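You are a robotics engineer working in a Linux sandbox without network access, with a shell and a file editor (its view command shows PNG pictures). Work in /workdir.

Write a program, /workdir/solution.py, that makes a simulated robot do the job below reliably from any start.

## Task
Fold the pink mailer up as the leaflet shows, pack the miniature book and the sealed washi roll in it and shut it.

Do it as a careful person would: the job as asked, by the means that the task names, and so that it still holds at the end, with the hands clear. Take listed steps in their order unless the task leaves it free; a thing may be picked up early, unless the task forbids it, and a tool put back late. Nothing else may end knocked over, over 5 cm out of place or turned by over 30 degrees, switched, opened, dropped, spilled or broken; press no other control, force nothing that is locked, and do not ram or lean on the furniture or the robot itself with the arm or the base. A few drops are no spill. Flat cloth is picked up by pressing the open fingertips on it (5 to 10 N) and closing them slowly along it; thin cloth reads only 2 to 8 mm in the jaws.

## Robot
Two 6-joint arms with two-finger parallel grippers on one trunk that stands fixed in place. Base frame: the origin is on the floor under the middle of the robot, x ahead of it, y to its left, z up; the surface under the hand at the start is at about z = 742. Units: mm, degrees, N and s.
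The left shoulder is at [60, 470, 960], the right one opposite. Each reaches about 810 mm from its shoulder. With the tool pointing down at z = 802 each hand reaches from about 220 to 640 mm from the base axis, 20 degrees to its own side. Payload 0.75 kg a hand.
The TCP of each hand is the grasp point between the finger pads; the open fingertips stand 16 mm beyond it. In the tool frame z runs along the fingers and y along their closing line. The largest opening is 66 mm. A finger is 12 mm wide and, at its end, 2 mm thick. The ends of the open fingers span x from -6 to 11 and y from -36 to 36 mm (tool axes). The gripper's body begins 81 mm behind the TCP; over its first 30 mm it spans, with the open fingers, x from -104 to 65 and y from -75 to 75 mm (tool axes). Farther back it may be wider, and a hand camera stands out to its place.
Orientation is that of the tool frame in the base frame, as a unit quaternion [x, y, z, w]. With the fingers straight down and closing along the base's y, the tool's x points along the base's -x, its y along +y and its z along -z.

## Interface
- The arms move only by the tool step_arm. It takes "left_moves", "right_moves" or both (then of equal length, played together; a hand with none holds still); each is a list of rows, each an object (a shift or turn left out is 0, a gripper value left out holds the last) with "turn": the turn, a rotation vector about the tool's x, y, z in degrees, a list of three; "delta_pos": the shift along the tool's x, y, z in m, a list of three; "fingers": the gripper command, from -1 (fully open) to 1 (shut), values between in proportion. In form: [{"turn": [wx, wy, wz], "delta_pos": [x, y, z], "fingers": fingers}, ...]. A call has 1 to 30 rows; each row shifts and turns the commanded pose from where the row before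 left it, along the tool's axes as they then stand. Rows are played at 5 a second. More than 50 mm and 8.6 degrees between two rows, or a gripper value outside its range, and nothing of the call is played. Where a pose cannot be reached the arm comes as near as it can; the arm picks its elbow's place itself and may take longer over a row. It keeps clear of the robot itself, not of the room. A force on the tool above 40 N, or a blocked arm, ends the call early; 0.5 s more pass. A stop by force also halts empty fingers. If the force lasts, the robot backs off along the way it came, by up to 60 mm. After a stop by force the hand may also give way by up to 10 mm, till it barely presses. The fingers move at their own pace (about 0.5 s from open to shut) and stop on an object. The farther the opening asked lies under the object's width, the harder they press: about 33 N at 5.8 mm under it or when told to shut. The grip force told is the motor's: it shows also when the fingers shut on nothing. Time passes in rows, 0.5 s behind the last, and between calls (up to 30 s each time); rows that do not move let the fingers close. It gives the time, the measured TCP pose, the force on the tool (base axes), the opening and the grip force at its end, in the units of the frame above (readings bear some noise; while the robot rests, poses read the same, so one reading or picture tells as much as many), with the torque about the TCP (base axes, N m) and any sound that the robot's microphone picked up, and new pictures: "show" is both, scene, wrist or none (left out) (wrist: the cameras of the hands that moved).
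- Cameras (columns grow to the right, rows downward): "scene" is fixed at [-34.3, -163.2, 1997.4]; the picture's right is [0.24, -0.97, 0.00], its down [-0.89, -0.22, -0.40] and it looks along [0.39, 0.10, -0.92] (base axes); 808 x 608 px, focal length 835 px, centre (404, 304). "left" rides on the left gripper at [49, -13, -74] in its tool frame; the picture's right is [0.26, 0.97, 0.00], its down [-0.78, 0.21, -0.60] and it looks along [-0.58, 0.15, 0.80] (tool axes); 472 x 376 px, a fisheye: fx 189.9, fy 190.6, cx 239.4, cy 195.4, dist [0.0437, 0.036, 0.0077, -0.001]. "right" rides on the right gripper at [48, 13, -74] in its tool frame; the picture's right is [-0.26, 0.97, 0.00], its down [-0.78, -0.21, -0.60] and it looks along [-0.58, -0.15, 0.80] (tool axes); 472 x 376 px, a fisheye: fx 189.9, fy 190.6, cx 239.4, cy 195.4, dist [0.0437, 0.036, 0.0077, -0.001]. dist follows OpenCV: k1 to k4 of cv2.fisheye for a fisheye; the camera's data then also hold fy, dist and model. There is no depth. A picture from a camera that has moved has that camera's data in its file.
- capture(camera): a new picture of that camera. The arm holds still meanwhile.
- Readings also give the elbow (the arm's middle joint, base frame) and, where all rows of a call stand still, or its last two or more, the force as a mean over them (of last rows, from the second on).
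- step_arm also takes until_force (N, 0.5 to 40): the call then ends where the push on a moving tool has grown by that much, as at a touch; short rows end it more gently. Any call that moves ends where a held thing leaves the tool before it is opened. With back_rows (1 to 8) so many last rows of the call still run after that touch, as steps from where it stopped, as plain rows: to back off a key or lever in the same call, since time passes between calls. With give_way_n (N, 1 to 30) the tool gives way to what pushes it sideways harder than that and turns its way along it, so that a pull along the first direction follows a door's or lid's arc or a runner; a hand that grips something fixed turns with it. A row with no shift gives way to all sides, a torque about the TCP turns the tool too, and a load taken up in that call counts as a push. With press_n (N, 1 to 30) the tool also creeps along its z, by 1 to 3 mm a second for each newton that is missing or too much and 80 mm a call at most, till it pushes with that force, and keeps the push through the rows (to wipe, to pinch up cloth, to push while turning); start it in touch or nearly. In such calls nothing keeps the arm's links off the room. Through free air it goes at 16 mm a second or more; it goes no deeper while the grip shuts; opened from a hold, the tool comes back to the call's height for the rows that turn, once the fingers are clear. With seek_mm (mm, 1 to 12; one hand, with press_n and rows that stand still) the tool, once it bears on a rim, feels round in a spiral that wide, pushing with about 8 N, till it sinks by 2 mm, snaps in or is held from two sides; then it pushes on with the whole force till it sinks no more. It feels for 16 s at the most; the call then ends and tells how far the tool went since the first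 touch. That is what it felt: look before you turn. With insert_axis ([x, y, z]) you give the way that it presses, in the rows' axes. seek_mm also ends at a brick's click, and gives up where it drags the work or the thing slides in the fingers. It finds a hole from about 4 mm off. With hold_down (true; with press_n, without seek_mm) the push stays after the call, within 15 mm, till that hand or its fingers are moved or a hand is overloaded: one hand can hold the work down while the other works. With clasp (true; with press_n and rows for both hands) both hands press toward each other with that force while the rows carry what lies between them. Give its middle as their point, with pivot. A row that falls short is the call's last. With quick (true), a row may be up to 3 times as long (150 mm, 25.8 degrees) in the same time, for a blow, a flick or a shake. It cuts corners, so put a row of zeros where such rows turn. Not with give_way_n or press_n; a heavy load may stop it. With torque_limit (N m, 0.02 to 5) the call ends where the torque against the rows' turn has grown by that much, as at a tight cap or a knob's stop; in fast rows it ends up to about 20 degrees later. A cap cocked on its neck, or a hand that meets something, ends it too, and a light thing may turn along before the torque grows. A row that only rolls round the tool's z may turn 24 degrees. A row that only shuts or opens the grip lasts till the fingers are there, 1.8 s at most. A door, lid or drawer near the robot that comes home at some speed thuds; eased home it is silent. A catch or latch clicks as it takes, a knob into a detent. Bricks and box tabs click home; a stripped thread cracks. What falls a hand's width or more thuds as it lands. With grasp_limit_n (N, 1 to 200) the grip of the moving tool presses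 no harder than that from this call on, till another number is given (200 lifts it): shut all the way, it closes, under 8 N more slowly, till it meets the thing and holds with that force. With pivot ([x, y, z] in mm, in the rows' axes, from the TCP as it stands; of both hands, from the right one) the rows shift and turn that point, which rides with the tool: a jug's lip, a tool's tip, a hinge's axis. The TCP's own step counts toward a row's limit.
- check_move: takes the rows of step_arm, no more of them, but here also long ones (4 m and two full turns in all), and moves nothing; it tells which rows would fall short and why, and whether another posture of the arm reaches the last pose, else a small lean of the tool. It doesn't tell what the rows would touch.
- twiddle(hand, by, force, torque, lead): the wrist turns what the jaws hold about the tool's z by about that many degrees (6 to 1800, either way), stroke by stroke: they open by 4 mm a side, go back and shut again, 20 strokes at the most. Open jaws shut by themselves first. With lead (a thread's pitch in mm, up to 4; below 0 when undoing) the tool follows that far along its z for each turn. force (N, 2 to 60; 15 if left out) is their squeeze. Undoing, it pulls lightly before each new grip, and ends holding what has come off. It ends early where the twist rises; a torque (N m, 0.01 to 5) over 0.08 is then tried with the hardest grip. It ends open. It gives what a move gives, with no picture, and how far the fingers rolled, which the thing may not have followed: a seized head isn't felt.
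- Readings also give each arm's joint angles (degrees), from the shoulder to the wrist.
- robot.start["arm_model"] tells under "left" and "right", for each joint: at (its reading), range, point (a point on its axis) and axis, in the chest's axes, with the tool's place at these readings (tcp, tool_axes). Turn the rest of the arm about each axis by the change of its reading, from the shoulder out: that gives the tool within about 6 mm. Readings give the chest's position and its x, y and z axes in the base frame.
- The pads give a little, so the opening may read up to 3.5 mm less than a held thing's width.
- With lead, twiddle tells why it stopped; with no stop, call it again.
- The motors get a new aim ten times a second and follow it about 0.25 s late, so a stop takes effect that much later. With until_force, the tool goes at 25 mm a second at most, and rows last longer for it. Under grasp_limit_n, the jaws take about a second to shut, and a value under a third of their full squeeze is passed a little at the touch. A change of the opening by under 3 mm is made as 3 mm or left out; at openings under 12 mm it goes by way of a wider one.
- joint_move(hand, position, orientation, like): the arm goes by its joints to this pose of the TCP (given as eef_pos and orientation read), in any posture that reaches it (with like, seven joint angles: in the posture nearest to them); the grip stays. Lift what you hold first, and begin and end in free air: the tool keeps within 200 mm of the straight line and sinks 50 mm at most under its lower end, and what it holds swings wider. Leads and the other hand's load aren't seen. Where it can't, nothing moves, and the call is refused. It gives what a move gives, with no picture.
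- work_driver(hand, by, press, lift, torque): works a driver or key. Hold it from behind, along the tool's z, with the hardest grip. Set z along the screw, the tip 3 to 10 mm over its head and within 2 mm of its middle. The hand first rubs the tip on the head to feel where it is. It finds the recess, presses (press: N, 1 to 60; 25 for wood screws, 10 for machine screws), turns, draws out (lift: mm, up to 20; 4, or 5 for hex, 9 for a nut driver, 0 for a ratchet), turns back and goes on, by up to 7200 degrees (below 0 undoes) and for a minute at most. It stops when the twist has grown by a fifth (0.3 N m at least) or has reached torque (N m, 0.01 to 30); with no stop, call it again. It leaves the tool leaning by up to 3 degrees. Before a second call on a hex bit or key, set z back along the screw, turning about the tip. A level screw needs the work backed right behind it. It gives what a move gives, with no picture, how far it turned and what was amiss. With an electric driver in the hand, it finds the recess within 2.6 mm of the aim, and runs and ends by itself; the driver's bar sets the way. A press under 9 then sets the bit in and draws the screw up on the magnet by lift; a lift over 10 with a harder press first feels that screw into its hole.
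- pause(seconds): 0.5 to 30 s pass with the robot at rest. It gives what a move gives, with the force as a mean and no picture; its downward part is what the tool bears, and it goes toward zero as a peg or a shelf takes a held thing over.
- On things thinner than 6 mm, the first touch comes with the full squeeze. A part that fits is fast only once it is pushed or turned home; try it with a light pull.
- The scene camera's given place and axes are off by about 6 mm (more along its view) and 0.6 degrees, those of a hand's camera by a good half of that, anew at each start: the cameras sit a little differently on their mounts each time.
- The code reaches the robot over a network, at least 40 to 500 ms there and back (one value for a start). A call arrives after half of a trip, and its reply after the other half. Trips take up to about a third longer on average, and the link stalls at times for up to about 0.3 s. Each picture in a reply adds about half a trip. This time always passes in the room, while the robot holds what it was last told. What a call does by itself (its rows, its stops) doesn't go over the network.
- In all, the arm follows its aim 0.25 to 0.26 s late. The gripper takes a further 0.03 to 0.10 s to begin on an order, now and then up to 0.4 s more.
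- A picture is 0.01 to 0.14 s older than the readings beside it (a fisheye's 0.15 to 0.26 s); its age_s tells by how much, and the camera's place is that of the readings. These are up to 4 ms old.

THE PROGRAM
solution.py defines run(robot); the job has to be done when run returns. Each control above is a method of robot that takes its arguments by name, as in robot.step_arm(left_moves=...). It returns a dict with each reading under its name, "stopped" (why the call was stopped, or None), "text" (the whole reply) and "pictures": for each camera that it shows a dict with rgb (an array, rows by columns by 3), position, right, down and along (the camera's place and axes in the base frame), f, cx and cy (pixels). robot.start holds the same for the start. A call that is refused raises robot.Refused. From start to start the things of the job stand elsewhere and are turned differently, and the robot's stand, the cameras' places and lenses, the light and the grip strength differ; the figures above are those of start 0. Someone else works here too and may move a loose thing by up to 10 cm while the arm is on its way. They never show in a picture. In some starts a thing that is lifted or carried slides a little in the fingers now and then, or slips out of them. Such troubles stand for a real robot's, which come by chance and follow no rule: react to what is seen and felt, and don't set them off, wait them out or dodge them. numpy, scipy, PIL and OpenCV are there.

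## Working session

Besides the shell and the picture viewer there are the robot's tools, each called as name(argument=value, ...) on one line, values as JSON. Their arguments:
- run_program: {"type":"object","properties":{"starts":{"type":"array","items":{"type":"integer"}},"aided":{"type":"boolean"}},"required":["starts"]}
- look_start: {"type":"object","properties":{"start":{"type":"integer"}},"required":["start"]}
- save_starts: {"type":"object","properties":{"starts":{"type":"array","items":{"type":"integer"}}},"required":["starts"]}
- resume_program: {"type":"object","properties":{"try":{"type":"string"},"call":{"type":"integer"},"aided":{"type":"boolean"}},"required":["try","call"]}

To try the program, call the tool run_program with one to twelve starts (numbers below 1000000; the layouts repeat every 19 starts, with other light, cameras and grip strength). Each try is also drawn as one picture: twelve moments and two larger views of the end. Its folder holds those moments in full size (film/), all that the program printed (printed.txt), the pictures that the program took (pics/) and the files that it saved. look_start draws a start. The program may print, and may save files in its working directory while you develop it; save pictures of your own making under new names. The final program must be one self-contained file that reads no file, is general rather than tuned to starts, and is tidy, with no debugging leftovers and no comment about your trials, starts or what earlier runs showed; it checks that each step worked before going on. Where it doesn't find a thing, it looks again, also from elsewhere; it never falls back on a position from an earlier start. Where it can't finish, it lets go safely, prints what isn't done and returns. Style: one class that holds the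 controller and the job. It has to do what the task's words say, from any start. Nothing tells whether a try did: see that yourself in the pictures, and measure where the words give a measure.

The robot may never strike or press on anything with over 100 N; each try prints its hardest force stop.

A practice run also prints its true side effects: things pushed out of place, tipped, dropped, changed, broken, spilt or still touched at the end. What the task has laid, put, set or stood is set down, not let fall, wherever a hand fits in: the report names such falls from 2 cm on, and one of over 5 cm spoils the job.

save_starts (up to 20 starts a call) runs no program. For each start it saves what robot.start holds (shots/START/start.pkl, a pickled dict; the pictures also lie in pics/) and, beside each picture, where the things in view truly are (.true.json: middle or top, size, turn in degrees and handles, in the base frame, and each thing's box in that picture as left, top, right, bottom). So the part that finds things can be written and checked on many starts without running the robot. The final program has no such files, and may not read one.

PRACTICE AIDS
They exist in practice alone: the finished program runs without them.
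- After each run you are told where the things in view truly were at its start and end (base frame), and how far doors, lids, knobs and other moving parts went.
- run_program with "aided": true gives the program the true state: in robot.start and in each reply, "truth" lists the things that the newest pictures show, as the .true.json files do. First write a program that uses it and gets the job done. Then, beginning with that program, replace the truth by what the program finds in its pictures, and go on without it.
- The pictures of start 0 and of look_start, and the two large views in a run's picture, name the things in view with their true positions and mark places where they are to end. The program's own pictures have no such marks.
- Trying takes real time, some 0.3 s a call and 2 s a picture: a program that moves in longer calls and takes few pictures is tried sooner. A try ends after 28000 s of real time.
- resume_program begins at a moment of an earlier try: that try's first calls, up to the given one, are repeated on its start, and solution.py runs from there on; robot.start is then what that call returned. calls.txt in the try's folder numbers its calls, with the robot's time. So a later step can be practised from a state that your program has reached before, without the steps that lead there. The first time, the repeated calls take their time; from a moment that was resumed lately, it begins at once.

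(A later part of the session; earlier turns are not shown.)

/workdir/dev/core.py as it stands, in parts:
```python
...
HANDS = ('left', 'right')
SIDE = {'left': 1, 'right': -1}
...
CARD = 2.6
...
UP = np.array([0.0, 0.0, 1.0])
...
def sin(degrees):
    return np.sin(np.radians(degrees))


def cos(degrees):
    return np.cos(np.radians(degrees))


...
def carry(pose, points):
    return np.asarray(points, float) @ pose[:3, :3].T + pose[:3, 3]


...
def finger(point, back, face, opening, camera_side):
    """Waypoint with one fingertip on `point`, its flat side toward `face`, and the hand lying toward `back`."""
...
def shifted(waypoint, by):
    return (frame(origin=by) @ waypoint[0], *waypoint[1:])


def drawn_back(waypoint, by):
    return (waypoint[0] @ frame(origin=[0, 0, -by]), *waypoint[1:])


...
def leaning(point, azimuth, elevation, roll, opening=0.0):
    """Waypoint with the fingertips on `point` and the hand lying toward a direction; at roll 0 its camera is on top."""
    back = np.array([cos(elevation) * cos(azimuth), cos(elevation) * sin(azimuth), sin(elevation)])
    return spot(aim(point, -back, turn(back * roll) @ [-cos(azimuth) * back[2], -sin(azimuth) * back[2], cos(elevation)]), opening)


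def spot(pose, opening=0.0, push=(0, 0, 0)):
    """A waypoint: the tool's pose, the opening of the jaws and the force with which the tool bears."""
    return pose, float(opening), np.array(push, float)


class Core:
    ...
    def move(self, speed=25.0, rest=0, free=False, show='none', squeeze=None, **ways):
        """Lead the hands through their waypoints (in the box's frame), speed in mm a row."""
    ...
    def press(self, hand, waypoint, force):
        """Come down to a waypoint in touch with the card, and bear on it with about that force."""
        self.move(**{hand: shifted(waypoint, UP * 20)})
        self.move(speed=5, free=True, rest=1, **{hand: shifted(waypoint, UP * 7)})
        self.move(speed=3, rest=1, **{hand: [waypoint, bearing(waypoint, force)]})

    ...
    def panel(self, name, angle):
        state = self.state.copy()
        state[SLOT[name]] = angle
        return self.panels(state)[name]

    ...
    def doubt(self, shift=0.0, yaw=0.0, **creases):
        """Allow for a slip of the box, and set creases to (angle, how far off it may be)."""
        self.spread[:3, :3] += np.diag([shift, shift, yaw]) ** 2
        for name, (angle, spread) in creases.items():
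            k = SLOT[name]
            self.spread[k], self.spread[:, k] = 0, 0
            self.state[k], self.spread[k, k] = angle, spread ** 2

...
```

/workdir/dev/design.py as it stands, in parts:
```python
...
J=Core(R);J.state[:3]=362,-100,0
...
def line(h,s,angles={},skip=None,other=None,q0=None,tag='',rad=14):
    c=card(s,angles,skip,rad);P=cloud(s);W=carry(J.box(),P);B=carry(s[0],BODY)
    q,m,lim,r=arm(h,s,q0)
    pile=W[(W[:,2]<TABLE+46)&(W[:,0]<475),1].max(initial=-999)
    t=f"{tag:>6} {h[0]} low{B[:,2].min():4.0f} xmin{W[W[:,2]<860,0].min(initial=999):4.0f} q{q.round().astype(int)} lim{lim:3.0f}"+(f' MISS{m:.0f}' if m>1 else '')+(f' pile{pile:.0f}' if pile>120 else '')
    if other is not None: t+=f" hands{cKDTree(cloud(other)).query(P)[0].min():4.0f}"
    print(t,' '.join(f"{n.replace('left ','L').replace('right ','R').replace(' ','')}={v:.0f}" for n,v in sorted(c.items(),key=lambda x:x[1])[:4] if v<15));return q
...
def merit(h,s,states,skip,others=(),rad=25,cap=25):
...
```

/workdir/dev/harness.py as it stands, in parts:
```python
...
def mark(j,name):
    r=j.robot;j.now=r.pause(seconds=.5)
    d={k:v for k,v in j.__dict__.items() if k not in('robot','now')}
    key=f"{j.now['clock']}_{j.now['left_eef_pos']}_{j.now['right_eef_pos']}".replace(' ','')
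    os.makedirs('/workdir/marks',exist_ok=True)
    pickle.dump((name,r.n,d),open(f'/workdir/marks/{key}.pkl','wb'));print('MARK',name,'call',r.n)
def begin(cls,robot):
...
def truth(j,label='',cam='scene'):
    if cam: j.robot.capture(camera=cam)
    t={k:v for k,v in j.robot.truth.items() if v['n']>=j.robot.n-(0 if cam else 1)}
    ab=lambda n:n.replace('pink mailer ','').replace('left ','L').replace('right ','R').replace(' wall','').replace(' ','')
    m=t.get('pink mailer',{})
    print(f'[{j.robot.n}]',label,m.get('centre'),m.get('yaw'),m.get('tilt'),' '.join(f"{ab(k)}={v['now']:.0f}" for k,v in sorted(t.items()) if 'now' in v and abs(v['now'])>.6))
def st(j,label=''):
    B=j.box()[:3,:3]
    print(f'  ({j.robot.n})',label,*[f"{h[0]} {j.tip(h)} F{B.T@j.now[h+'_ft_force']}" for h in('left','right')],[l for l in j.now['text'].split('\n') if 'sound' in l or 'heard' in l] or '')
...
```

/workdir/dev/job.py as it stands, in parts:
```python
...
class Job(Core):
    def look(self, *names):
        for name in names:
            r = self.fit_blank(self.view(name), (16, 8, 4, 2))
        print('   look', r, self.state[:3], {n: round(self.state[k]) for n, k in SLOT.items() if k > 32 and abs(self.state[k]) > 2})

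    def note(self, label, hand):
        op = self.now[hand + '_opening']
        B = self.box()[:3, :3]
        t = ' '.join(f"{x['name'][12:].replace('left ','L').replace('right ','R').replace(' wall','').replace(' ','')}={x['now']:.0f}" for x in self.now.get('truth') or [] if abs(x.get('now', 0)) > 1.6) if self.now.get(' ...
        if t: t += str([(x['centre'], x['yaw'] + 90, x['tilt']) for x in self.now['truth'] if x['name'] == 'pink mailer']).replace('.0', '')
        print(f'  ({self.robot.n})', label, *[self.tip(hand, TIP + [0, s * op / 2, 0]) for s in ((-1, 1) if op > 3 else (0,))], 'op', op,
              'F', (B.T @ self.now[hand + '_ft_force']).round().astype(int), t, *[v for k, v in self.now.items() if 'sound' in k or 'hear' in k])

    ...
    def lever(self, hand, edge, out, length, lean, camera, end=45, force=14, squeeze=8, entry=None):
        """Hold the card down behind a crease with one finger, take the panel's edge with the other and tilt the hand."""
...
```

```bash
cd /workdir; cat dev/job.py; cat dev/harness.py; cat solution.py; cat dry.py
```

```text
from core import *
WORK = np.array([362.0, -100.0, 0.0])
OTHER = {'left': 'right', 'right': 'left'}
U, V = np.eye(3)[:2]
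class Job(Core):
    def look(self, *names):
        for name in names:
            r = self.fit_blank(self.view(name), (16, 8, 4, 2))
        print('   look', r, self.state[:3], {n: round(self.state[k]) for n, k in SLOT.items() if k > 32 and abs(self.state[k]) > 2})

    def note(self, label, hand):
        op = self.now[hand + '_opening']
        B = self.box()[:3, :3]
        t = ' '.join(f"{x['name'][12:].replace('left ','L').replace('right ','R').replace(' wall','').replace(' ','')}={x['now']:.0f}" for x in self.now.get('truth') or [] if abs(x.get('now', 0)) > 1.6) if self.now.get('pictures') else ''
        if t: t += str([(x['centre'], x['yaw'] + 90, x['tilt']) for x in self.now['truth'] if x['name'] == 'pink mailer']).replace('.0', '')
        print(f'  ({self.robot.n})', label, *[self.tip(hand, TIP + [0, s * op / 2, 0]) for s in ((-1, 1) if op > 3 else (0,))], 'op', op,
              'F', (B.T @ self.now[hand + '_ft_force']).round().astype(int), t, *[v for k, v in self.now.items() if 'sound' in k or 'hear' in k])

    def park(self, hand):
        self.move(speed=40, **{hand: leaning([-10, 230 * SIDE[hand], 130], 100 * SIDE[hand], 70, 80 * SIDE[hand] * -1, OPEN)})

    def slide(self, place):
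        """Drag the blank to a place (x, y, yaw) with both open fingertips."""
        hand = 'left' if self.state[1] > -50 else 'right'
        grip = leaning([0, 50 * SIDE[hand], CARD + 1.5], 90 * SIDE[hand], 70, 180, OPEN)
        self.move(**{hand: shifted(grip, UP * 70)})
        self.press(hand, grip, 12)
        target = spot(inverse(self.box()) @ self.box(place) @ grip[0], OPEN)
        self.move(speed=10, rest=1, **{hand: bearing(target, 12)})
        self.rise(hand, 80)
        self.state[:3] = place
        self.doubt(10, 4)
        self.look('left', 'right')

    def straddle(self, root, out, lean, camera, tilt, opening):
        """Pose with one fingertip on root and the other toward out, raised by tilt; the hand leans along the crease."""
        axis = np.cross(out, UP)
        pose = aim([0, 0, 0], -UP * cos(lean) - axis * sin(lean), axis * camera)
        pose = frame(origin=np.array(out) * opening / 2) @ pose
        return frame(turn(axis * tilt), np.array(root) + UP * (0.5 + 3.5 * abs(sin(lean)) + 1.5 * sin(tilt))) @ pose

    def lever(self, hand, edge, out, length, lean, camera, end=45, force=14, squeeze=8, entry=None):
        """Hold the card down behind a crease with one finger, take the panel's edge with the other and tilt the hand."""
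        out = np.array(out, float)
        chord = min(length + 8, OPEN)
        root = np.array([*edge, CARD]) - out * (chord + 2)
        entry = out * 7 if entry is None else np.array(entry)
        pose = lambda tilt, opening, shift=(0, 0, 0): frame(origin=shift) @ self.straddle(root, out, lean, camera, tilt, opening)
        self.move(**{hand: [spot(pose(-4, chord, entry + UP * z), chord) for z in (70, 25)]})
        self.move(speed=5, free=True, rest=1, **{hand: spot(pose(-4, chord, entry + UP * 8), chord)})
        self.move(speed=2, rest=1, **{hand: [spot(pose(-4, chord, shift + UP), chord) for shift in (entry, out * (entry @ out), out * 0)]})
        self.move(speed=2, rest=1, **{hand: [spot(pose(-1.7, chord), chord), spot(pose(-1.7, chord), chord, -UP * force)]})
        self.note('pressed', hand)
        self.jaws(hand, 0, squeeze, 8)
        self.note('shut', hand)
        held = self.now[hand + '_opening']
        self.move(speed=8, rest=1, show='wrist', **{hand: [spot(pose(t, held - t / 30), 0, -UP * force) for t in np.linspace(-1.7, end, 8)[1:]]})
        self.note('tilted', hand)
        self.opening[hand] = min(held + 2, OPEN)
        self.move(speed=2, rest=3, **{hand: spot(pose(end, OPEN), OPEN, -UP * force)})
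        self.move(show='wrist', rest=1, **{hand: [spot(pose(end, OPEN, UP * 3), OPEN), spot(pose(end, OPEN) @ frame(origin=[0, 0, -35]), OPEN), spot(pose(0, OPEN, UP * 80), OPEN)]})
        self.note('off', hand)

    def carry_off(self, hand, centre, yaw, to, to_yaw):
        grip = lambda c, a, z: spot(inverse(self.box()) @ aim([*c[:2], TABLE + z], -UP, [-sin(a), cos(a), 0]), OPEN)
        self.move(**{hand: [grip(centre, yaw, 80), grip(centre, yaw, 25)]})
        self.move(speed=6, rest=1, **{hand: grip(centre, yaw, 4)})
        self.jaws(hand, 0, 20, 6)
        self.move(speed=15, **{hand: [spot(w[0], 0) for w in (grip(centre, yaw, 50), grip(to, to_yaw, 50), grip(to, to_yaw, 10))]})
        self.move(speed=3, rest=1, **{hand: spot(grip(to, to_yaw, 3)[0], 0)})
        self.jaws(hand, OPEN, rows=3)
        self.rise(hand, 90)
import pickle,os,glob,numpy as np
np.set_printoptions(precision=1,suppress=True,linewidth=200)
class Wrap:
    def __init__(s,r,n=0): s.r=r;s.start=r.start;s.Refused=r.Refused;s.n=n;s.truth={}
    def __getattr__(s,k):
        f=getattr(s.r,k)
        def g(**a):
            s.n+=1;o=f(**a)
            for t in o.get('truth',None) or []: s.truth[t['name']]=dict(t,n=s.n)
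            return o
        return g
def mark(j,name):
    r=j.robot;j.now=r.pause(seconds=.5)
    d={k:v for k,v in j.__dict__.items() if k not in('robot','now')}
    key=f"{j.now['clock']}_{j.now['left_eef_pos']}_{j.now['right_eef_pos']}".replace(' ','')
    os.makedirs('/workdir/marks',exist_ok=True)
    pickle.dump((name,r.n,d),open(f'/workdir/marks/{key}.pkl','wb'));print('MARK',name,'call',r.n)
def begin(cls,robot):
    s=robot.start
    if s['clock']==0: return cls(Wrap(robot)),None
    def dist(f):
        c,l,r=map(eval,os.path.basename(f)[:-4].split('_'))
        return abs(c-s['clock'])*3+np.linalg.norm(np.r_[l,r]-np.r_[s['left_eef_pos'],s['right_eef_pos']])
    f=min(glob.glob('/workdir/marks/*.pkl'),key=dist)
    name,n,d=pickle.load(open(f,'rb'));print('RESUME',name,round(dist(f),1))
    j=cls.__new__(cls);j.__dict__.update(d);j.robot=Wrap(robot,n);j.now=s
    return j,name
def truth(j,label='',cam='scene'):
    if cam: j.robot.capture(camera=cam)
    t={k:v for k,v in j.robot.truth.items() if v['n']>=j.robot.n-(0 if cam else 1)}
    ab=lambda n:n.replace('pink mailer ','').replace('left ','L').replace('right ','R').replace(' wall','').replace(' ','')
    m=t.get('pink mailer',{})
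    print(f'[{j.robot.n}]',label,m.get('centre'),m.get('yaw'),m.get('tilt'),' '.join(f"{ab(k)}={v['now']:.0f}" for k,v in sorted(t.items()) if 'now' in v and abs(v['now'])>.6))
def st(j,label=''):
    B=j.box()[:3,:3]
    print(f'  ({j.robot.n})',label,*[f"{h[0]} {j.tip(h)} F{B.T@j.now[h+'_ft_force']}" for h in('left','right')],[l for l in j.now['text'].split('\n') if 'sound' in l or 'heard' in l] or '')
LOG=[]
def log(j,tag=''):
    LOG.append(dict(tag=tag,now={k:v for k,v in j.now.items() if k not in('pictures','truth')},cmd=dict(j.command),goal=dict(j.goal),plan=dict(j.plan),drift=dict(j.drift),lag=dict(j.lag),state=j.state))
    pickle.dump((j.chain,LOG),open('log.pkl','wb'))
from core import *
from scipy.spatial import cKDTree
def _box(x,y,z,s=10):
    g=[np.linspace(a,b,max(2,int((b-a)/s)+1)) for a,b in(x,y,z)]
    P=np.stack(np.meshgrid(*g,indexing='ij'),-1);m=np.ones(P.shape[:3],bool);m[1:-1,1:-1,1:-1]=0
    return P[m]
BODY=np.vstack([_box((-35,33),(-75,75),(-105,-70)),_box((33,62),(-22,22),(-95,-72)),_box((-108,-35),(-23,23),(-150,-85)),_box((-35,35),(-35,35),(-230,-105))])
def fingers(op):
    P=[]
    for d in (0,3,7,12,18,25,32,39,46,56,66,76):
        w=min(2.7+.42*d,28);t=min(1.5+.52*d,28);c=2.5*max(0,1-d/80)
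        for x in np.linspace(-w,w,max(2,int(w/3)+1)):
            for y in (0,t/2,t):
                for sg in(1,-1): P.append((c+x,sg*(y+op/2),16-d))
    return np.array(P)
def cloud(X,op): return carry(X,np.vstack([BODY,fingers(op)]))
def clearance(j):
    c={h:cloud(j.goal[h],j.opening[h]) for h in HANDS}
    return cKDTree(c['left']).query(c['right'])[0].min(),[carry(j.goal[h],BODY)[:,2].min()-TABLE for h in HANDS]
class Fake:
    """kinematic stand-in for dry runs"""
    class Refused(Exception): pass
    def __init__(s,j): s.j=j;s.n=0;s.truth={};s.t=0;s.start=None
    def reply(s):
        j=s.j;o={'stopped':None,'text':'','clock':s.t,'pictures':{}}
        for h in HANDS:
            X=j.forward(h,j.plan[h])[0];z=min(carry(j.goal[h],TIP+[0,y*j.opening[h]/2,0])[2] for y in(-1,1))-TABLE
            o.update({h+'_eef_pos':X[:3,3].tolist(),h+'_orientation':Rotation.from_matrix(X[:3,:3]).as_quat().tolist(),h+'_joint angles':np.insert(j.plan[h],2,0).tolist(),h+'_ft_force':[0,0,max(0,2-z)*3],h+'_opening':j.opening[h] or 58,h+'_torque':[0,0,0],h+'_grip_force':0})
        return o
    def step_arm(s,**a):
        s.n+=1
        for h in HANDS:
            for r in a.get(h+'_moves',[]):
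                if np.linalg.norm(r.get('delta_pos',[0]))>.05 or np.linalg.norm(r.get('turn',[0]))>8.6: print('ROW TOO LONG')
        s.t+=.5+.2*max(len(a.get(h+'_moves',[])) for h in HANDS);return s.reply()
    def capture(s,**a): s.n+=1;return s.reply()
    def pause(s,**a): s.n+=1;return s.reply()
def audit(j):
    if len(j.goal)<2: return
    d,low=clearance(j);P=np.vstack([cloud(j.goal[h],j.opening[h]) for h in HANDS]);k=P[P[:,2]<860,0].min(initial=999)
    q=[j.solve(h,j.goal[h],j.plan[h]+j.offsets(h))[0] for h in HANDS]
    r=[np.linalg.norm((j.forward(h,a)[2][4]-j.chain[h]['points'][1])) for h,a in zip(HANDS,q)]
    v=np.r_[d,low,k,610-np.array(r),[abs(a[4]) for a in q],[175-abs(a[5]) for a in q]]
    A=j.robot.worst;A[j.robot.n]=np.minimum(A.get(j.robot.n,v),v)
def report(j):
    print('call hands lowL lowR xmin reachL reachR j5L j5R j6L j6R')
    for n,v in j.robot.worst.items():
        if (v<[10,12,12,180,15,15,12,12,8,8]).any(): print(n+1,v.round().astype(int))
def dry(cls,name):
    f=max((f for f in glob.glob('/workdir/marks/*.pkl') if pickle.load(open(f,'rb'))[0]==name),key=os.path.getmtime)
    j=cls.__new__(cls);_,n,d=pickle.load(open(f,'rb'));j.__dict__.update(d);j.robot=Fake(j);j.robot.n=n;j.robot.worst={};j.now=j.robot.reply();j.learn_lag=lambda h:None
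    j.audit=lambda:audit(j);j.view=lambda *a:None;j.fit_blank=lambda *a:None
    return j
import sys; sys.path.insert(0,'/workdir/dev')
from job import *
from harness import *
def test(self, hand, edge, out, length, lean, camera, force, squeeze, entry=None):
        out = np.array(out, float)
        chord = min(length + 8, OPEN)
        root = np.array([*edge, CARD]) - out * (chord + 2)
        entry = out * 7 if entry is None else np.array(entry)
        pose = lambda tilt, opening, shift=(0, 0, 0): frame(origin=shift) @ self.straddle(root, out, lean, camera, tilt, opening)
        self.move(**{hand: [spot(pose(-4.5, chord, entry + UP * z), chord) for z in (70, 25)]})
        self.move(speed=5, free=True, rest=1, **{hand: spot(pose(-4.5, chord, entry + UP * 8), chord)})
        self.move(speed=2, rest=1, **{hand: [spot(pose(-4.5, chord, shift + UP*3), chord) for shift in (entry, out * (entry @ out), out * 0)]})
        self.note('met',hand)
        ax=self.box()[:3,:3]@np.cross(out,UP)
        for t in np.arange(-4.5,0,.5):
            self.move(speed=2, rest=1, **{hand: spot(pose(t, chord,UP*(1+(max(0,-t-2.3))*1.1)), chord, -UP * force)})
            T=ax@self.now[hand+'_torque'];F=self.now[hand+'_ft_force'][2]
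            self.note(f't{t} T{T:.2f}', hand)
            if T<-.012*F: break
        self.jaws(hand, 0, squeeze, 10)
        self.note('shut', hand)
        held = self.now[hand + '_opening']
        for t in (2,6,12,20,30,40):
            self.move(speed=4, rest=0, show='wrist', **{hand: spot(pose(t, held - t / 30,UP), 0, -UP * force)})
            self.note(f'{t} g{self.now[hand+"_grip_force"]}', hand)
            if self.now[hand+'_opening']<45: break
        self.opening[hand] = min(held + 2, OPEN)
        self.move(speed=2, rest=3, **{hand: spot(pose(t, OPEN,UP), OPEN, -UP * force)})
        self.move(show='wrist', rest=1, **{hand: [spot(pose(t, OPEN, UP * 4), OPEN), spot(pose(t, OPEN) @ frame(origin=[0, 0, -35]), OPEN), spot(pose(0, OPEN, UP * 80), OPEN)]})
        self.note('off', hand)
def run(robot):
    j,at=begin(Job,robot)
    test(j,'right',[-112.5,-35],-U,58.5,0,-1,18,7)
    j.doubt(4,2,front=(8,8));j.look('left','right')
    test(j,'right',[110.7,-92],U,56.7,0,1,18,7,entry=[5,-12,0])
import sys;sys.path.insert(0,'/workdir/dev')
import harness,solution
solution.mark=solution.st=solution.truth=solution.log=lambda *a,**k:None
J=[]
def b(cls,robot): J.append(harness.dry(cls,sys.argv[1]));return J[0],sys.argv[1]
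solution.begin=b
try: solution.run(None)
except RuntimeError as e: print('call',J[0].robot.n+1,e)
harness.report(J[0]);print('dry',J[0].robot.n,'calls',round(J[0].robot.t),'s')
```

View /workdir/start0/pics/000_scene.png

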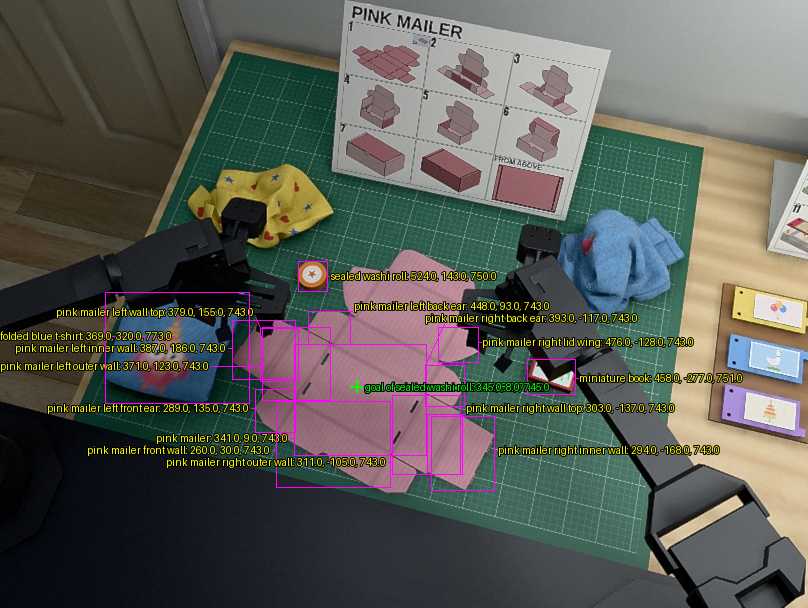

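View /workdir/tmp/leaf.png

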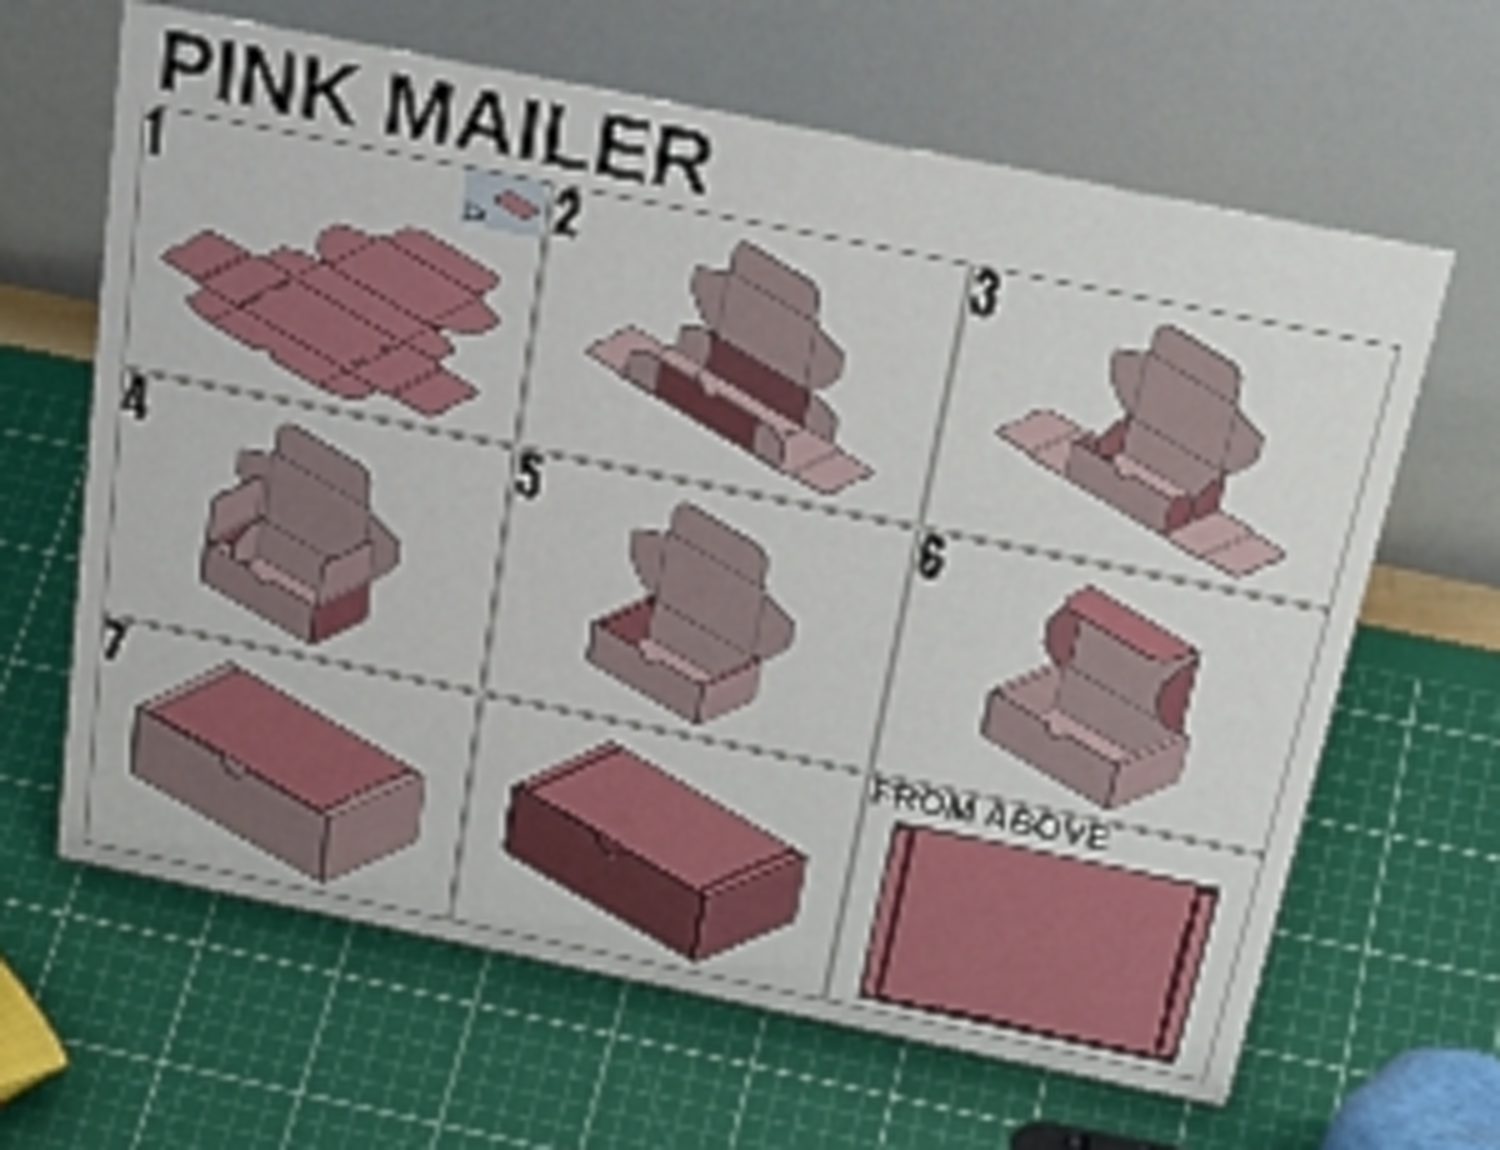

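```bash
cd /workdir; cat dev/design.py; cat tmp/d1.py; python3 -c "
import json
d=json.load(open('shots/0/pics/'+sorted(__import__('os').listdir('shots/0/pics'))[-1])) if 0 else None
"; ls shots/0 shots/0/pics; cat shots/0/pics/*scene.true.json | head -c 5000
```

```text
from core import *
import pickle
from harness import _box
from scipy.spatial import cKDTree
np.set_printoptions(precision=2,suppress=True,linewidth=200)
class R: start=pickle.load(open('/workdir/shots/10/start.pkl','rb'))
J=Core(R);J.state[:3]=362,-100,0
BODY=np.vstack([_box((-35,33),(-75,75),(-105,-70),7),_box((33,62),(-22,22),(-95,-72),7),_box((-108,-35),(-23,23),(-150,-85),7),_box((-35,35),(-35,35),(-230,-105),10)])
def fingers(op):
    P=[]
    for d in (0,3,6,9,12,16,20,24,28,32,37,42,47,52,58,64,70,76,82):
        w=min(2.7+.42*d,28);t=min(1.5+.52*d,28);c=2.5*max(0,1-d/80)
        for x in np.linspace(-w,w,max(2,int(w/2.5)+1)):
            for y in np.linspace(0,t,2+int(t/8)):
                for sg in(1,-1): P.append((c+x,sg*(y+op/2),16-d))
    return np.array(P)
_f={}
def cloud(s):
    op=round(s[1])
    if op not in _f: _f[op]=np.vstack([BODY,fingers(op)])
    return carry(s[0],_f[op])
_sd={}
for n,p in PANELS.items():
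    im=np.ones((1600,1600),np.uint8);cv2.fillPoly(im,[np.round((np.array(p[3])[:,::-1]+400)*2).astype(np.int32)],0)
    _sd[n]=cv2.distanceTransform(im,cv2.DIST_L2,5)/2
def poses(angles):
    st=J.state.copy()
    for k,v in angles.items():
        for n in PANELS:
            if n!='base' and (n==k or n.endswith(' '+k)): st[SLOT[n]]=v
    return J.panels(st)
def card(s,angles,skip=None,rad=14):
    P=cloud(s)
    if skip is not None:
        for q in np.atleast_2d(skip): P=P[np.linalg.norm(P-q,axis=1)>rad]
    o={}
    for n,X in poses(angles).items():
        Q=carry(inverse(X),P);i=np.clip((Q[:,:2]+400)*2,0,1599).astype(int)
        o[n]=np.hypot(_sd[n][i[:,0],i[:,1]],Q[:,2]-CARD/2).min()-CARD/2
    return o
def arm(h,s,q0=None):
    X=J.box()@s[0];sd=SIDE[h];best=None
    w=X[:3,3]-200*X[:3,2];az=np.degrees(np.arctan2(w[1]-470*sd,w[0]-60))
    for q in ([q0] if q0 is not None else [])+[[-az*sd,10,95,0,75,r] for r in (30,-100,130)]:
        q,m=J.solve(h,X,np.array(q,float))
        if m<1: break
    L=J.chain[h]['limits'];pts=J.forward(h,q)[2]
    return q,m,np.minimum(q-L[:,0],L[:,1]-q).min(),np.linalg.norm(pts[4]-pts[1])
def line(h,s,angles={},skip=None,other=None,q0=None,tag='',rad=14):
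    c=card(s,angles,skip,rad);P=cloud(s);W=carry(J.box(),P);B=carry(s[0],BODY)
    q,m,lim,r=arm(h,s,q0)
    pile=W[(W[:,2]<TABLE+46)&(W[:,0]<475),1].max(initial=-999)
    t=f"{tag:>6} {h[0]} low{B[:,2].min():4.0f} xmin{W[W[:,2]<860,0].min(initial=999):4.0f} q{q.round().astype(int)} lim{lim:3.0f}"+(f' MISS{m:.0f}' if m>1 else '')+(f' pile{pile:.0f}' if pile>120 else '')
    if other is not None: t+=f" hands{cKDTree(cloud(other)).query(P)[0].min():4.0f}"
    print(t,' '.join(f"{n.replace('left ','L').replace('right ','R').replace(' ','')}={v:.0f}" for n,v in sorted(c.items(),key=lambda x:x[1])[:4] if v<15));return q
def draw(name,items,views=((1,0,0),(0,1,0),(0,0,1)),S=1.1):
    """items: list of (angles,[spots]) -> one row of three orthographic views each"""
    rows=[]
    for angles,spots in items:
        ims=[]
        for ax in ((1,2,-1),(0,2,1),(1,0,-1)):
            im=np.full((330,480,3),255,np.uint8)
            px=lambda P:np.round(np.c_[240+ax[2]*P[:,ax[0]]*S*.9,(310 if ax[1]==2 else 190)-P[:,ax[1]]*S*.9]).astype(np.int32)
            for s,c in zip(spots,((90,90,90),(200,140,60))):
                for p in px(cloud(s)): cv2.circle(im,tuple(map(int,p)),0,c)
            for n,X in poses(angles).items():
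                o=np.array(PANELS[n][3]);cv2.polylines(im,[px(carry(X,np.c_[o,o[:,0]*0+1.3]))],1,(160,0,255))
            ims.append(im)
        rows.append(np.hstack(ims))
    cv2.imwrite(name,np.vstack(rows))

def att(p,az,el,roll,op=0):
    back=np.array([cos(el)*cos(az),cos(el)*sin(az),sin(el)])
    return spot(aim(p,-back,turn(back*roll)@np.array([-cos(az),-sin(az),0]) if el==90 else turn(back*roll)@UP),op)
def merit(h,s,states,skip,others=(),rad=25,cap=25):
    W=carry(J.box(),cloud(s))
    m=min(carry(s[0],BODY)[:,2].min()-3,W[W[:,2]<860,0].min(initial=999)-186,cap)
    low=W[(W[:,2]<TABLE+60)&(W[:,0]<485)]
    if len(low): m=min(m,np.maximum(155-low[:,1],low[:,2]-TABLE-42).min())
    if m<-5: return m
    for a in states: m=min(m,min(v for k,v in card(s,a,skip,rad).items() if k!='base'))
    if m<0: return m
    for o in others: m=min(m,cKDTree(cloud(o)).query(cloud(s))[0].min()-5)
    q,miss,lim,r=arm(h,s)
    return min(m,lim*1.5-3*miss,abs(q[4])*1.5-10)
def search(h,points,states,others=(),az=range(0,360,20),el=range(35,90,10),op=0,n=6,**k):
    out=[(round(merit(h,att(p,a,e,r,op),states,p,others,**k),1),p,a,e,r) for p in points for a in az for e in el for r in range(0,360,30)]
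    print(*sorted(out,reverse=True)[:n],sep='\n')
import sys;sys.path.insert(0,'dev')
from design import *
from job import sin,cos
print(J.chain['right']['limits'])
def wall(a,r,v): return np.array([54+r*cos(a)+1.3*sin(a),v,1.3+r*sin(a)-1.3*cos(a)]),np.array([cos(a),0,sin(a)]),np.array([-sin(a),0,cos(a)])
hold=spot(aim([-45,40,3],[0.15,-.6,-1],[-1,0,0]),0)
for beta,bend in((30,25),(25,28),(35,22)):
  q=None
  for a in (15,30,45,60,80,100,115):
    p,rad,n=wall(a,45,-78)
    b=np.interp(a,[15,45,80],[bend,0,-10])
    back=(rad*sin(beta)+np.array([0,-1,0])*cos(beta))*cos(b)+n*sin(b)
    s=finger(p,back,n,66,rad)
    q=line('right',s,{'back':a,'right back ear':max(b,0)+3},p,hold,q,a)
line('left',hold,{'back':115},[-45,40,3])
shots/0:
pics
start.pkl

shots/0/pics:
000_left.json
000_left.png
000_left.true.json
000_right.json
000_right.png
000_right.true.json
000_scene.json
000_scene.png
000_scene.true.json
{"time_s": 0.0, "things": [{"name": "pink mailer", "centre": [341.0, 9.0, 743.0], "size": [176.0, 108.0, 3.0], "yaw": -105.0, "tilt": 0, "foot_top_z": [742.0, 745.0], "box": [294, 344, 426, 455]}, {"name": "miniature book", "centre": [458.0, -277.0, 751.0], "size": [52.0, 70.0, 18.0], "yaw": -5.0, "tilt": 0, "foot_top_z": [742.0, 760.0], "box": [527, 359, 575, 394]}, {"name": "pink mailer inside", "top": [345.0, 8.0, 745.0], "size": [132.0, 81.0], "yaw": -105.0}, {"name": "sealed washi roll", "centre": [524.0, 143.0, 750.0], "size": [48.0, 48.0, 16.0], "yaw": -107.0, "tilt": 0, "foot_top_z": [742.0, 758.0], "box": [298, 261, 327, 291]}, {"name": "pink mailer left front ear", "centre": [289.0, 135.0, 743.0], "handles": [[297.0, 152.0, 743.0]], "moves": "turns", "axis": [0.97, -0.25, 0.0], "pivot": [281.0, 113.0, 743.0], "now": -0.0, "shut_open": [90.0, 0.0], "box": [255, 389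, 295, 432]}, {"name": "pink mailer left outer wall", "centre": [371.0, 123.0, 743.0], "moves": "turns", "axis": [0.97, -0.25, 0.0], "pivot": [363.0, 95.0, 743.0], "now": -0.0, "shut_open": [90.0, 0.0], "box": [262, 327, 330, 400]}, {"name": "pink mailer left wall top", "centre": [379.0, 155.0, 743.0], "moves": "turns", "axis": [0.97, -0.25, 0.0], "pivot": [378.0, 152.0, 743.0], "now": 0.0, "shut_open": [90.0, 0.0], "box": [260, 328, 298, 381]}, {"name": "pink mailer left inner wall", "centre": [387.0, 186.0, 743.0], "handles": [[393.0, 207.0, 743.0]], "moves": "turns", "axis": [0.97, -0.25, 0.0], "pivot": [380.0, 158.0, 743.0], "now": 0.0, "shut_open": [90.0, 0.0], "box": [232, 320, 295, 379]}, {"name": "pink mailer right inner wall", "centre": [294.0, -168.0, 743.0], "handles": [[289.0, -188.0, 743.0]], "moves": "turns", "axis": [-0.97, 0.25, 0.0], "pivot": [302.0, -140.0, 743.0], "now": 0.0, "shut_open": [90.0, 0.0], "box": [431, 416, 494, 490]}, {"name": "pink mailer right wall top", "centre": [303.0, -137.0, 743.0], "moves": "turns", "axis": [-0.97, 0.25, 0.0], "pivot": [304.0, -133.0, 743.0], "now": 0.0, "shut_open": [90.0, 0.0], "box": [427, 414, 462, 474]}, {"name": "pink mailer right back ear", "centre": [393.0, -117.0, 743.0], "handles": [[384.0, -133.0, 743.0]], "moves": "turns", "axis": [-0.97, 0.25, 0.0], "pivot": [401.0, -94.0, 743.0], "now": 0.0, "shut_open": [90.0, 0.0], "box": [425, 365, 464, 406]}, {"name": "folded blue t-shirt", "centre": [369.0, 320.0, 773.0], "size": [189.0, 229.0, 21.0], "yaw": -89.0, "tilt": 0, "foot_top_z": [763.0, 784.0], "box": [105, 292, 249, 403]}, {"name": "pink mailer front wall", "centre": [260.0, 30.0, 743.0], "moves": "turns", "axis": [0.25, 0.97, 0.0], "pivot": [289.0, 23.0, 743.0], "now": 0.0, "shut_open": [90.0, 0.0],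 "box": [276, 401, 390, 487]}, {"name": "pink mailer right outer wall", "centre": [311.0, -105.0, 743.0], "moves": "turns", "axis": [-0.97, 0.25, 0.0], "pivot": [319.0, -76.0, 743.0], "now": -0.0, "shut_open": [90.0, 0.0], "box": [392, 395, 460, 474]}, {"name": "pink mailer left back ear", "centre": [448.0, 93.0, 743.0], "handles": [[449.0, 112.0, 743.0]], "moves": "turns", "axis": [0.97, -0.25, 0.0], "pivot": [444.0, 70.0, 743.0], "now": 0.0, "shut_open": [90.0, 0.0], "box": [308, 311, 350, 344]}, {"name": "pink mailer right lid wing", "centre": [476.0, -128.0, 743.0], "handles": [[482.0, -151.0, 743.0]], "moves": "turns", "axis": [-0.97, 0.25, 0.0], "pivot": [480.0, -107.0, 743.0], "now": 0.0, "shut_open": [90.0, 0.0], "box": [438, 327, 478, 362]}]}
```

```bash
cd /workdir; cat > tmp/d4.py <<'E'
import sys;sys.path.insert(0,'dev')
from design import *
def scoop(wall,side,a,v,b,beta,op=66,r=45,z=0,cam=1):
    e=1 if wall=='back' else -1
    rad=np.array([e,0,0.]);out=np.array([0,side,0.])
    back=(rad*sin(beta)+out*cos(beta))*cos(b)+UP*sin(b)
    s=finger([e*(54+r),side*v,z],back,UP,op,rad*cam)
    X=J.panel(wall,a)
    return spot(X@s[0],op),carry(X,[e*(54+r),side*v,z])
if __name__=='__main__':
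 for wall in('back','front'):
  for h in HANDS:
   for cam in(1,-1):
    q=None;print(wall,h,cam)
    for a,v,b,beta,z in((0,140,33,0,4),(0,95,33,0,4),(15,78,30,10,0),(45,72,0,35,0),(80,72,0,40,0),(110,72,0,45,0)):
        s,p=scoop(wall,SIDE[h],a,v,b,beta,z=z,cam=cam)
        q=line(h,s,{wall:a,f'{h} {wall} ear':max(b,0)+3 if v<100 else 17},p,None,q,a)
E
python3 tmp/d4.py
```

```text
back left 1
     0 l low  16 xmin 350 q[ 34  50  85 -94 -44 -34] lim 20 pile164 
     0 l low  16 xmin 350 q[ 38  54  76 -97 -42 -26] lim 16 Lbackear=3
    15 l low  13 xmin 339 q[ 40  54  76 -95 -42 -44] lim 16 Lbackear=-1 back=4 Lwing=7 lid=10
    45 l low  16 xmin 386 q[  35   64   57 -107  -71  -65] lim  6 pile171 Lwing=-1 back=-0 Lbackear=0 lid=1
    80 l low  28 xmin 323 q[  43   47   84 -107  -42  -97] lim 23 pile143 Lwing=-1 back=-0 Lbackear=0 lid=0
   110 l low  19 xmin 264 q[  53   41  100  -61  -15 -160] lim 15 pile147 Lwing=-1 back=-0 lid=-0 Lbackear=0
back left -1
     0 l low  16 xmin 402 q[ 33  51  84  85  45 -32] lim 19 pile164 
     0 l low  16 xmin 402 q[ 38  55  75  82  42 -25] lim 15 Lbackear=3
    15 l low  15 xmin 388 q[ 39  55  74  84  42 -43] lim 15 Lbackear=-1 back=4 Lwing=6 lid=10
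    45 l low  20 xmin 390 q[ 35  65  55  73  71 -64] lim  5 Lwing=-1 back=0 Lbackear=0 lid=0
    80 l low  58 xmin 324 q[ 43  46  83  72  42 -96] lim 24 Lwing=-1 back=-0 Lbackear=0 lid=0
   110 l low  44 xmin 262 q[  53   40  100  117   15 -157] lim 18 Lwing=-1 back=-0 lid=0 Lbackear=0
back right 1
     0 r low  16 xmin 350 q[ 10  42 106  78  58 129] lim 28 
     0 r low  16 xmin 350 q[ 16  43 104  82  55 131] lim 27 Rbackear=3
    15 r low  13 xmin 339 q[ 18  42 105  84  55 112] lim 28 Rbackear=-1 back=4 Rwing=7 lid=11
    45 r low  16 xmin 386 q[15 50 89 66 79 92] lim 20 Rwing=-1 back=-0 Rbackear=0 lid=1
    80 r low  28 xmin 323 q[ 20  33 113  74  52  56] lim 37 Rwing=-1 back=-0 Rbackear=0 lid=0
   110 r low  19 xmin 264 q[ 29  28 132 120  35  -4] lim 42 Rwing=-1 back=-0 Rbackear=0 lid=0
back right -1
     0 r low  16 xmin 402 q[  9  42 105  78  58 -51] lim 28 
     0 r low  16 xmin 402 q[ 16  43 102  81  55 -48] lim 27 Rbackear=3
    15 r low  15 xmin 388 q[ 17  42 103  83  55 -66] lim 28 Rbackear=-1 back=4 Rwing=6 lid=11
    45 r low  20 xmin 390 q[ 15  50  88  66  80 -87] lim 20 Rwing=-1 back=0 Rbackear=0 lid=0
    80 r low  58 xmin 324 q[  21   33  113   74   52 -123] lim 37 Rwing=-1 back=-0 Rbackear=0 lid=0
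   110 r low  44 xmin 262 q[ 30  27 132 120  35 175] lim  0 MISS5 Rwing=-1 back=-0 lid=0 Rbackear=0
front left 1
     0 l low  16 xmin 204 q[ 52  36 122 129  41 -69] lim 34 pile164 
     0 l low  16 xmin 204 q[ 57  39 114 128  36 -64] lim 31 Lfrontear=3
    15 l low  13 xmin 209 q[ 57  40 110 128  36 -45] lim 30 Lfrontear=-1 front=4
    45 l low  16 xmin 179 q[ 65  38 118   1 -42 129] lim 32 pile171 front=-0 Lfrontear=0
    80 l low  28 xmin 244 q[ 53  37 105 111  23  35] lim 33 pile143 front=-0 Lfrontear=0
   110 l low  19 xmin 294 q[45 48 84 68 47 94] lim 22 pile147 front=-0 Lfrontear=0
front left -1
     0 l low  16 xmin 152 q[ 53  35 123 -50 -41 -70] lim 35 pile164 
     0 l low  16 xmin 152 q[ 57  38 114 -50 -36 -65] lim 32 Lfrontear=3
    15 l low  15 xmin 160 q[ 57  39 111 -50 -35 -46] lim 31 Lfrontear=-1 front=4
    45 l low  20 xmin 175 q[ 65  38 118   2 -42 -52] lim 32 front=0 Lfrontear=0
    80 l low  58 xmin 244 q[ 54  37 104 -70 -23  37] lim 33 front=-0 Lfrontear=0
   110 l low  44 xmin 296 q[  45   48   83 -113  -47   96] lim 22 front=-0 Lfrontear=0
front right 1
     0 r low  16 xmin 204 q[ 18  30 147 106  56 -87] lim 31 
     0 r low  16 xmin 204 q[ 29  30 144 115  54 -83] lim 34 Rfrontear=3
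    15 r low  13 xmin 209 q[ 30  30 141 116  54 -64] lim 37 Rfrontear=-1 front=4
    45 r low  16 xmin 179 q[ 38  32 151 155  69 -52] lim 20 front=-0 Rfrontear=0
    80 r low  28 xmin 244 q[ 28  24 136 109  41  12] lim 42 front=-0 Rfrontear=0
   110 r low  19 xmin 294 q[ 23  34 115  68  54  67] lim 36 front=-0 Rfrontear=0
front right -1
     0 r low  16 xmin 152 q[ 18  30 148 107  56  92] lim 30 
     0 r low  16 xmin 152 q[ 29  30 145 116  55  96] lim 33 Rfrontear=3
    15 r low  15 xmin 160 q[ 31  30 142 117  55 116] lim 36 Rfrontear=-1 front=4
    45 r low  20 xmin 175 q[ 39  31 151 156  68 128] lim 19 front=0 Rfrontear=0
    80 r low  58 xmin 244 q[  29   23  136  108   41 -167] lim  8 front=-0 Rfrontear=0
   110 r low  44 xmin 296 q[  23   34  114   68   54 -112] lim 36 Rfrontear=0 front=0
```

```bash
cd /workdir; cat > tmp/d5.py <<'E'
import sys;sys.path[:0]=['dev','tmp']
from d4 import *
for wall,sts in(('back',(0,60,90,108)),('front',(0,60,90,112))):
    others=[scoop(wall,-1,a,72,0,b)[0] for a,b in((45,25),(80,35),(108,40))]
    out=[]
    for u in (-40,-20,0,20,40):
      for v in (-10,10,30,50):
        for az in range(0,360,30):
          for el in (50,60,70,80):
            for roll in(0,180):
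              s=att((u,v,3),az,el,roll,66)
              tips=[carry(s[0],TIP+[0,y*33,0]) for y in(-1,1)]
              if max(abs(t[0]) for t in tips)>48: continue
              m=merit('left',s,[{wall:a} for a in sts],tips,others,rad=10)
              if m>5: out.append((round(m),u,v,az,el,roll))
    print(wall)
    for v in(-10,10,30,50): print(sorted([o for o in out if o[2]==v],reverse=True)[:4])
E
time python3 tmp/d5.py
```

```text
back
[]
[]
[]
[]
front
[]
[]
[]
[(7, 40, 50, 180, 70, 180), (7, 40, 50, 180, 70, 0)]
real	0m22.081s
user	0m22.134s
sys	0m0.148s
```

```bash
cd /workdir; cat > tmp/d5.py <<'E'
import sys;sys.path[:0]=['dev','tmp']
from d4 import *
o=scoop('back',-1,105,72,0,35)[0]
for p,az,el,roll,op in(((-15,20,3),170,55,90,0),((-25,30,3),180,55,0,66),((-25,40,3),180,60,180,66),((-20,50,3),150,55,180,66),((-20,50,3),150,55,180,40),((-15,60,3),120,55,180,50),((0,150,3),90,60,180,66),((0,110,3),90,60,180,66)):
    s=att(p,az,el,roll,op);tips=[carry(s[0],TIP+[0,y*op/2,0]) for y in(-1,1)]
    line('left',s,{'back':105},tips,o,None,str((p,az,el,roll,op)))
print(J.chain['left']['limits'])
E
time python3 tmp/d5.py
```

```text
((-15, 20, 3), 170, 55, 90, 0) l low  30 xmin 212 q[ 73  60  57 -40  53  -5] lim 10 hands  37 base=6
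((-25, 30, 3), 180, 55, 0, 66) l low  22 xmin 151 q[ 74  61  55 -40  60 -86] lim  9 hands  49 base=6 front=12
((-25, 40, 3), 180, 60, 180, 66) l low  49 xmin 230 q[ 72  59  57 -34  59  89] lim 11 hands  57 tuck=-0 lid=-0 base=7 Louter=10
((-20, 50, 3), 150, 55, 180, 66) l low  41 xmin 221 q[ 69  48  82 -47  30  76] lim 22 hands  83 lid=-1 tuck=-1 Louter=6 base=6
((-20, 50, 3), 150, 55, 180, 40) l low  41 xmin 221 q[ 69  48  82 -47  30  76] lim 22 hands  92 lid=-1 tuck=-1 base=6 Louter=9
((-15, 60, 3), 120, 55, 180, 50) l low  41 xmin 235 q[61 44 91 -3 10  3] lim 26 hands 117 lid=-1 tuck=-1 Lwing=-1 base=6
((0, 150, 3), 90, 60, 180, 66) l low  49 xmin 287 q[ 46  39  99  48  28 -84] lim 31 hands 202 Lwing=-1 Linner=7 Ltop=10 Lbackear=13
((0, 110, 3), 90, 60, 180, 66) l low  49 xmin 287 q[ 50  43  91  41  29 -74] lim 27 hands 168 lid=-1 Lbackear=-1 Lwing=-1 tuck=2
[[-175.  175.]
 [-104.   70.]
 [   2.  178.]
 [-175.  175.]
 [-105.  126.]
 [-175.  175.]]
real	0m0.765s
user	0m0.830s
sys	0m0.140s
```

```bash
cd /workdir; cat > solution.py <<'E'
import sys; sys.path.insert(0,'/workdir/dev')
from job import *
from harness import *
def scoop(j,wall,hand,a,v,b,beta,op=66,r=45,z=0):
    e=1 if wall=='back' else -1
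    rad=U*e;out=V*SIDE[hand]
    back=(rad*sin(beta)+out*cos(beta))*cos(b)+UP*sin(b)
    return spot(j.panel(wall,a)@finger([e*(54+r),SIDE[hand]*v,z],back,UP,op,rad)[0],op)
def run(robot):
    j,at=begin(Job,robot)
    if at=='work':
        j.lever('right',[80,-135],-V,50,0,1,end=45)
        j.doubt(4,2,**{'right back ear':(17,6)});j.look('right')
        hold=leaning([-15,20,CARD+1.5],170,55,90)
        j.move(left=[leaning([-20,120,100],140,65,0),shifted(hold,UP*60)])
        j.press('left',hold,15)
        j.note('hold','left')
        mark(j,'ear')
    S=lambda *a,**k:scoop(j,'back','right',*a,**k)
    j.move(right=[shifted(S(0,150,33,0,z=4),UP*z) for z in(70,25)])
    j.move(speed=5,rest=1,free=True,right=S(0,150,33,0,z=9))
    j.move(speed=5,rest=1,show='wrist',right=[S(0,140,33,0,z=4.5),S(0,96,33,0,z=4.5)]);j.note('under','right')
    path=[(8,90,33,0),(15,80,30,8),(30,74,15,22),(45,72,0,30),(60,72,0,33),(75,72,0,35),(90,72,0,38),(105,72,0,42)]
    for p in path:
        j.move(speed=6,rest=2,show='wrist',right=S(*p));j.note(str(p[0]),'right');st(j)
    for p in path[-2:2:-1]:
        j.move(speed=6,rest=2,show='wrist',right=S(*p));j.note(str(p[0]),'right')
    j.move(speed=6,rest=2,show='wrist',right=S(35,72,5,25));j.note('35','right')
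    j.move(speed=15,right=[drawn_back(S(35,72,5,25),75)])
    truth(j)
E
python3 dry.py work
```

```text
  (45) pressed [  80.  -133.     1.3] [ 80.  -75.    3.1] op 58.0 F [0 0 2] 
  (46) shut [  80.  -133.     1.3] [ 80.  -75.    3.1] op 58 F [0 0 0] 
  (47) tilted [  80.  -115.5   44.6] [ 80.  -74.5   3.6] op 58 F [0 0 0] 
call 49 OUT OF REACH right [ 448. -154.  806.] 15.6 [ 50.  70.  28. -30. 114.  45.]
call hands lowL lowR xmin reachL reachR j5L j5R j6L j6R
dry 48 calls 17 s
```

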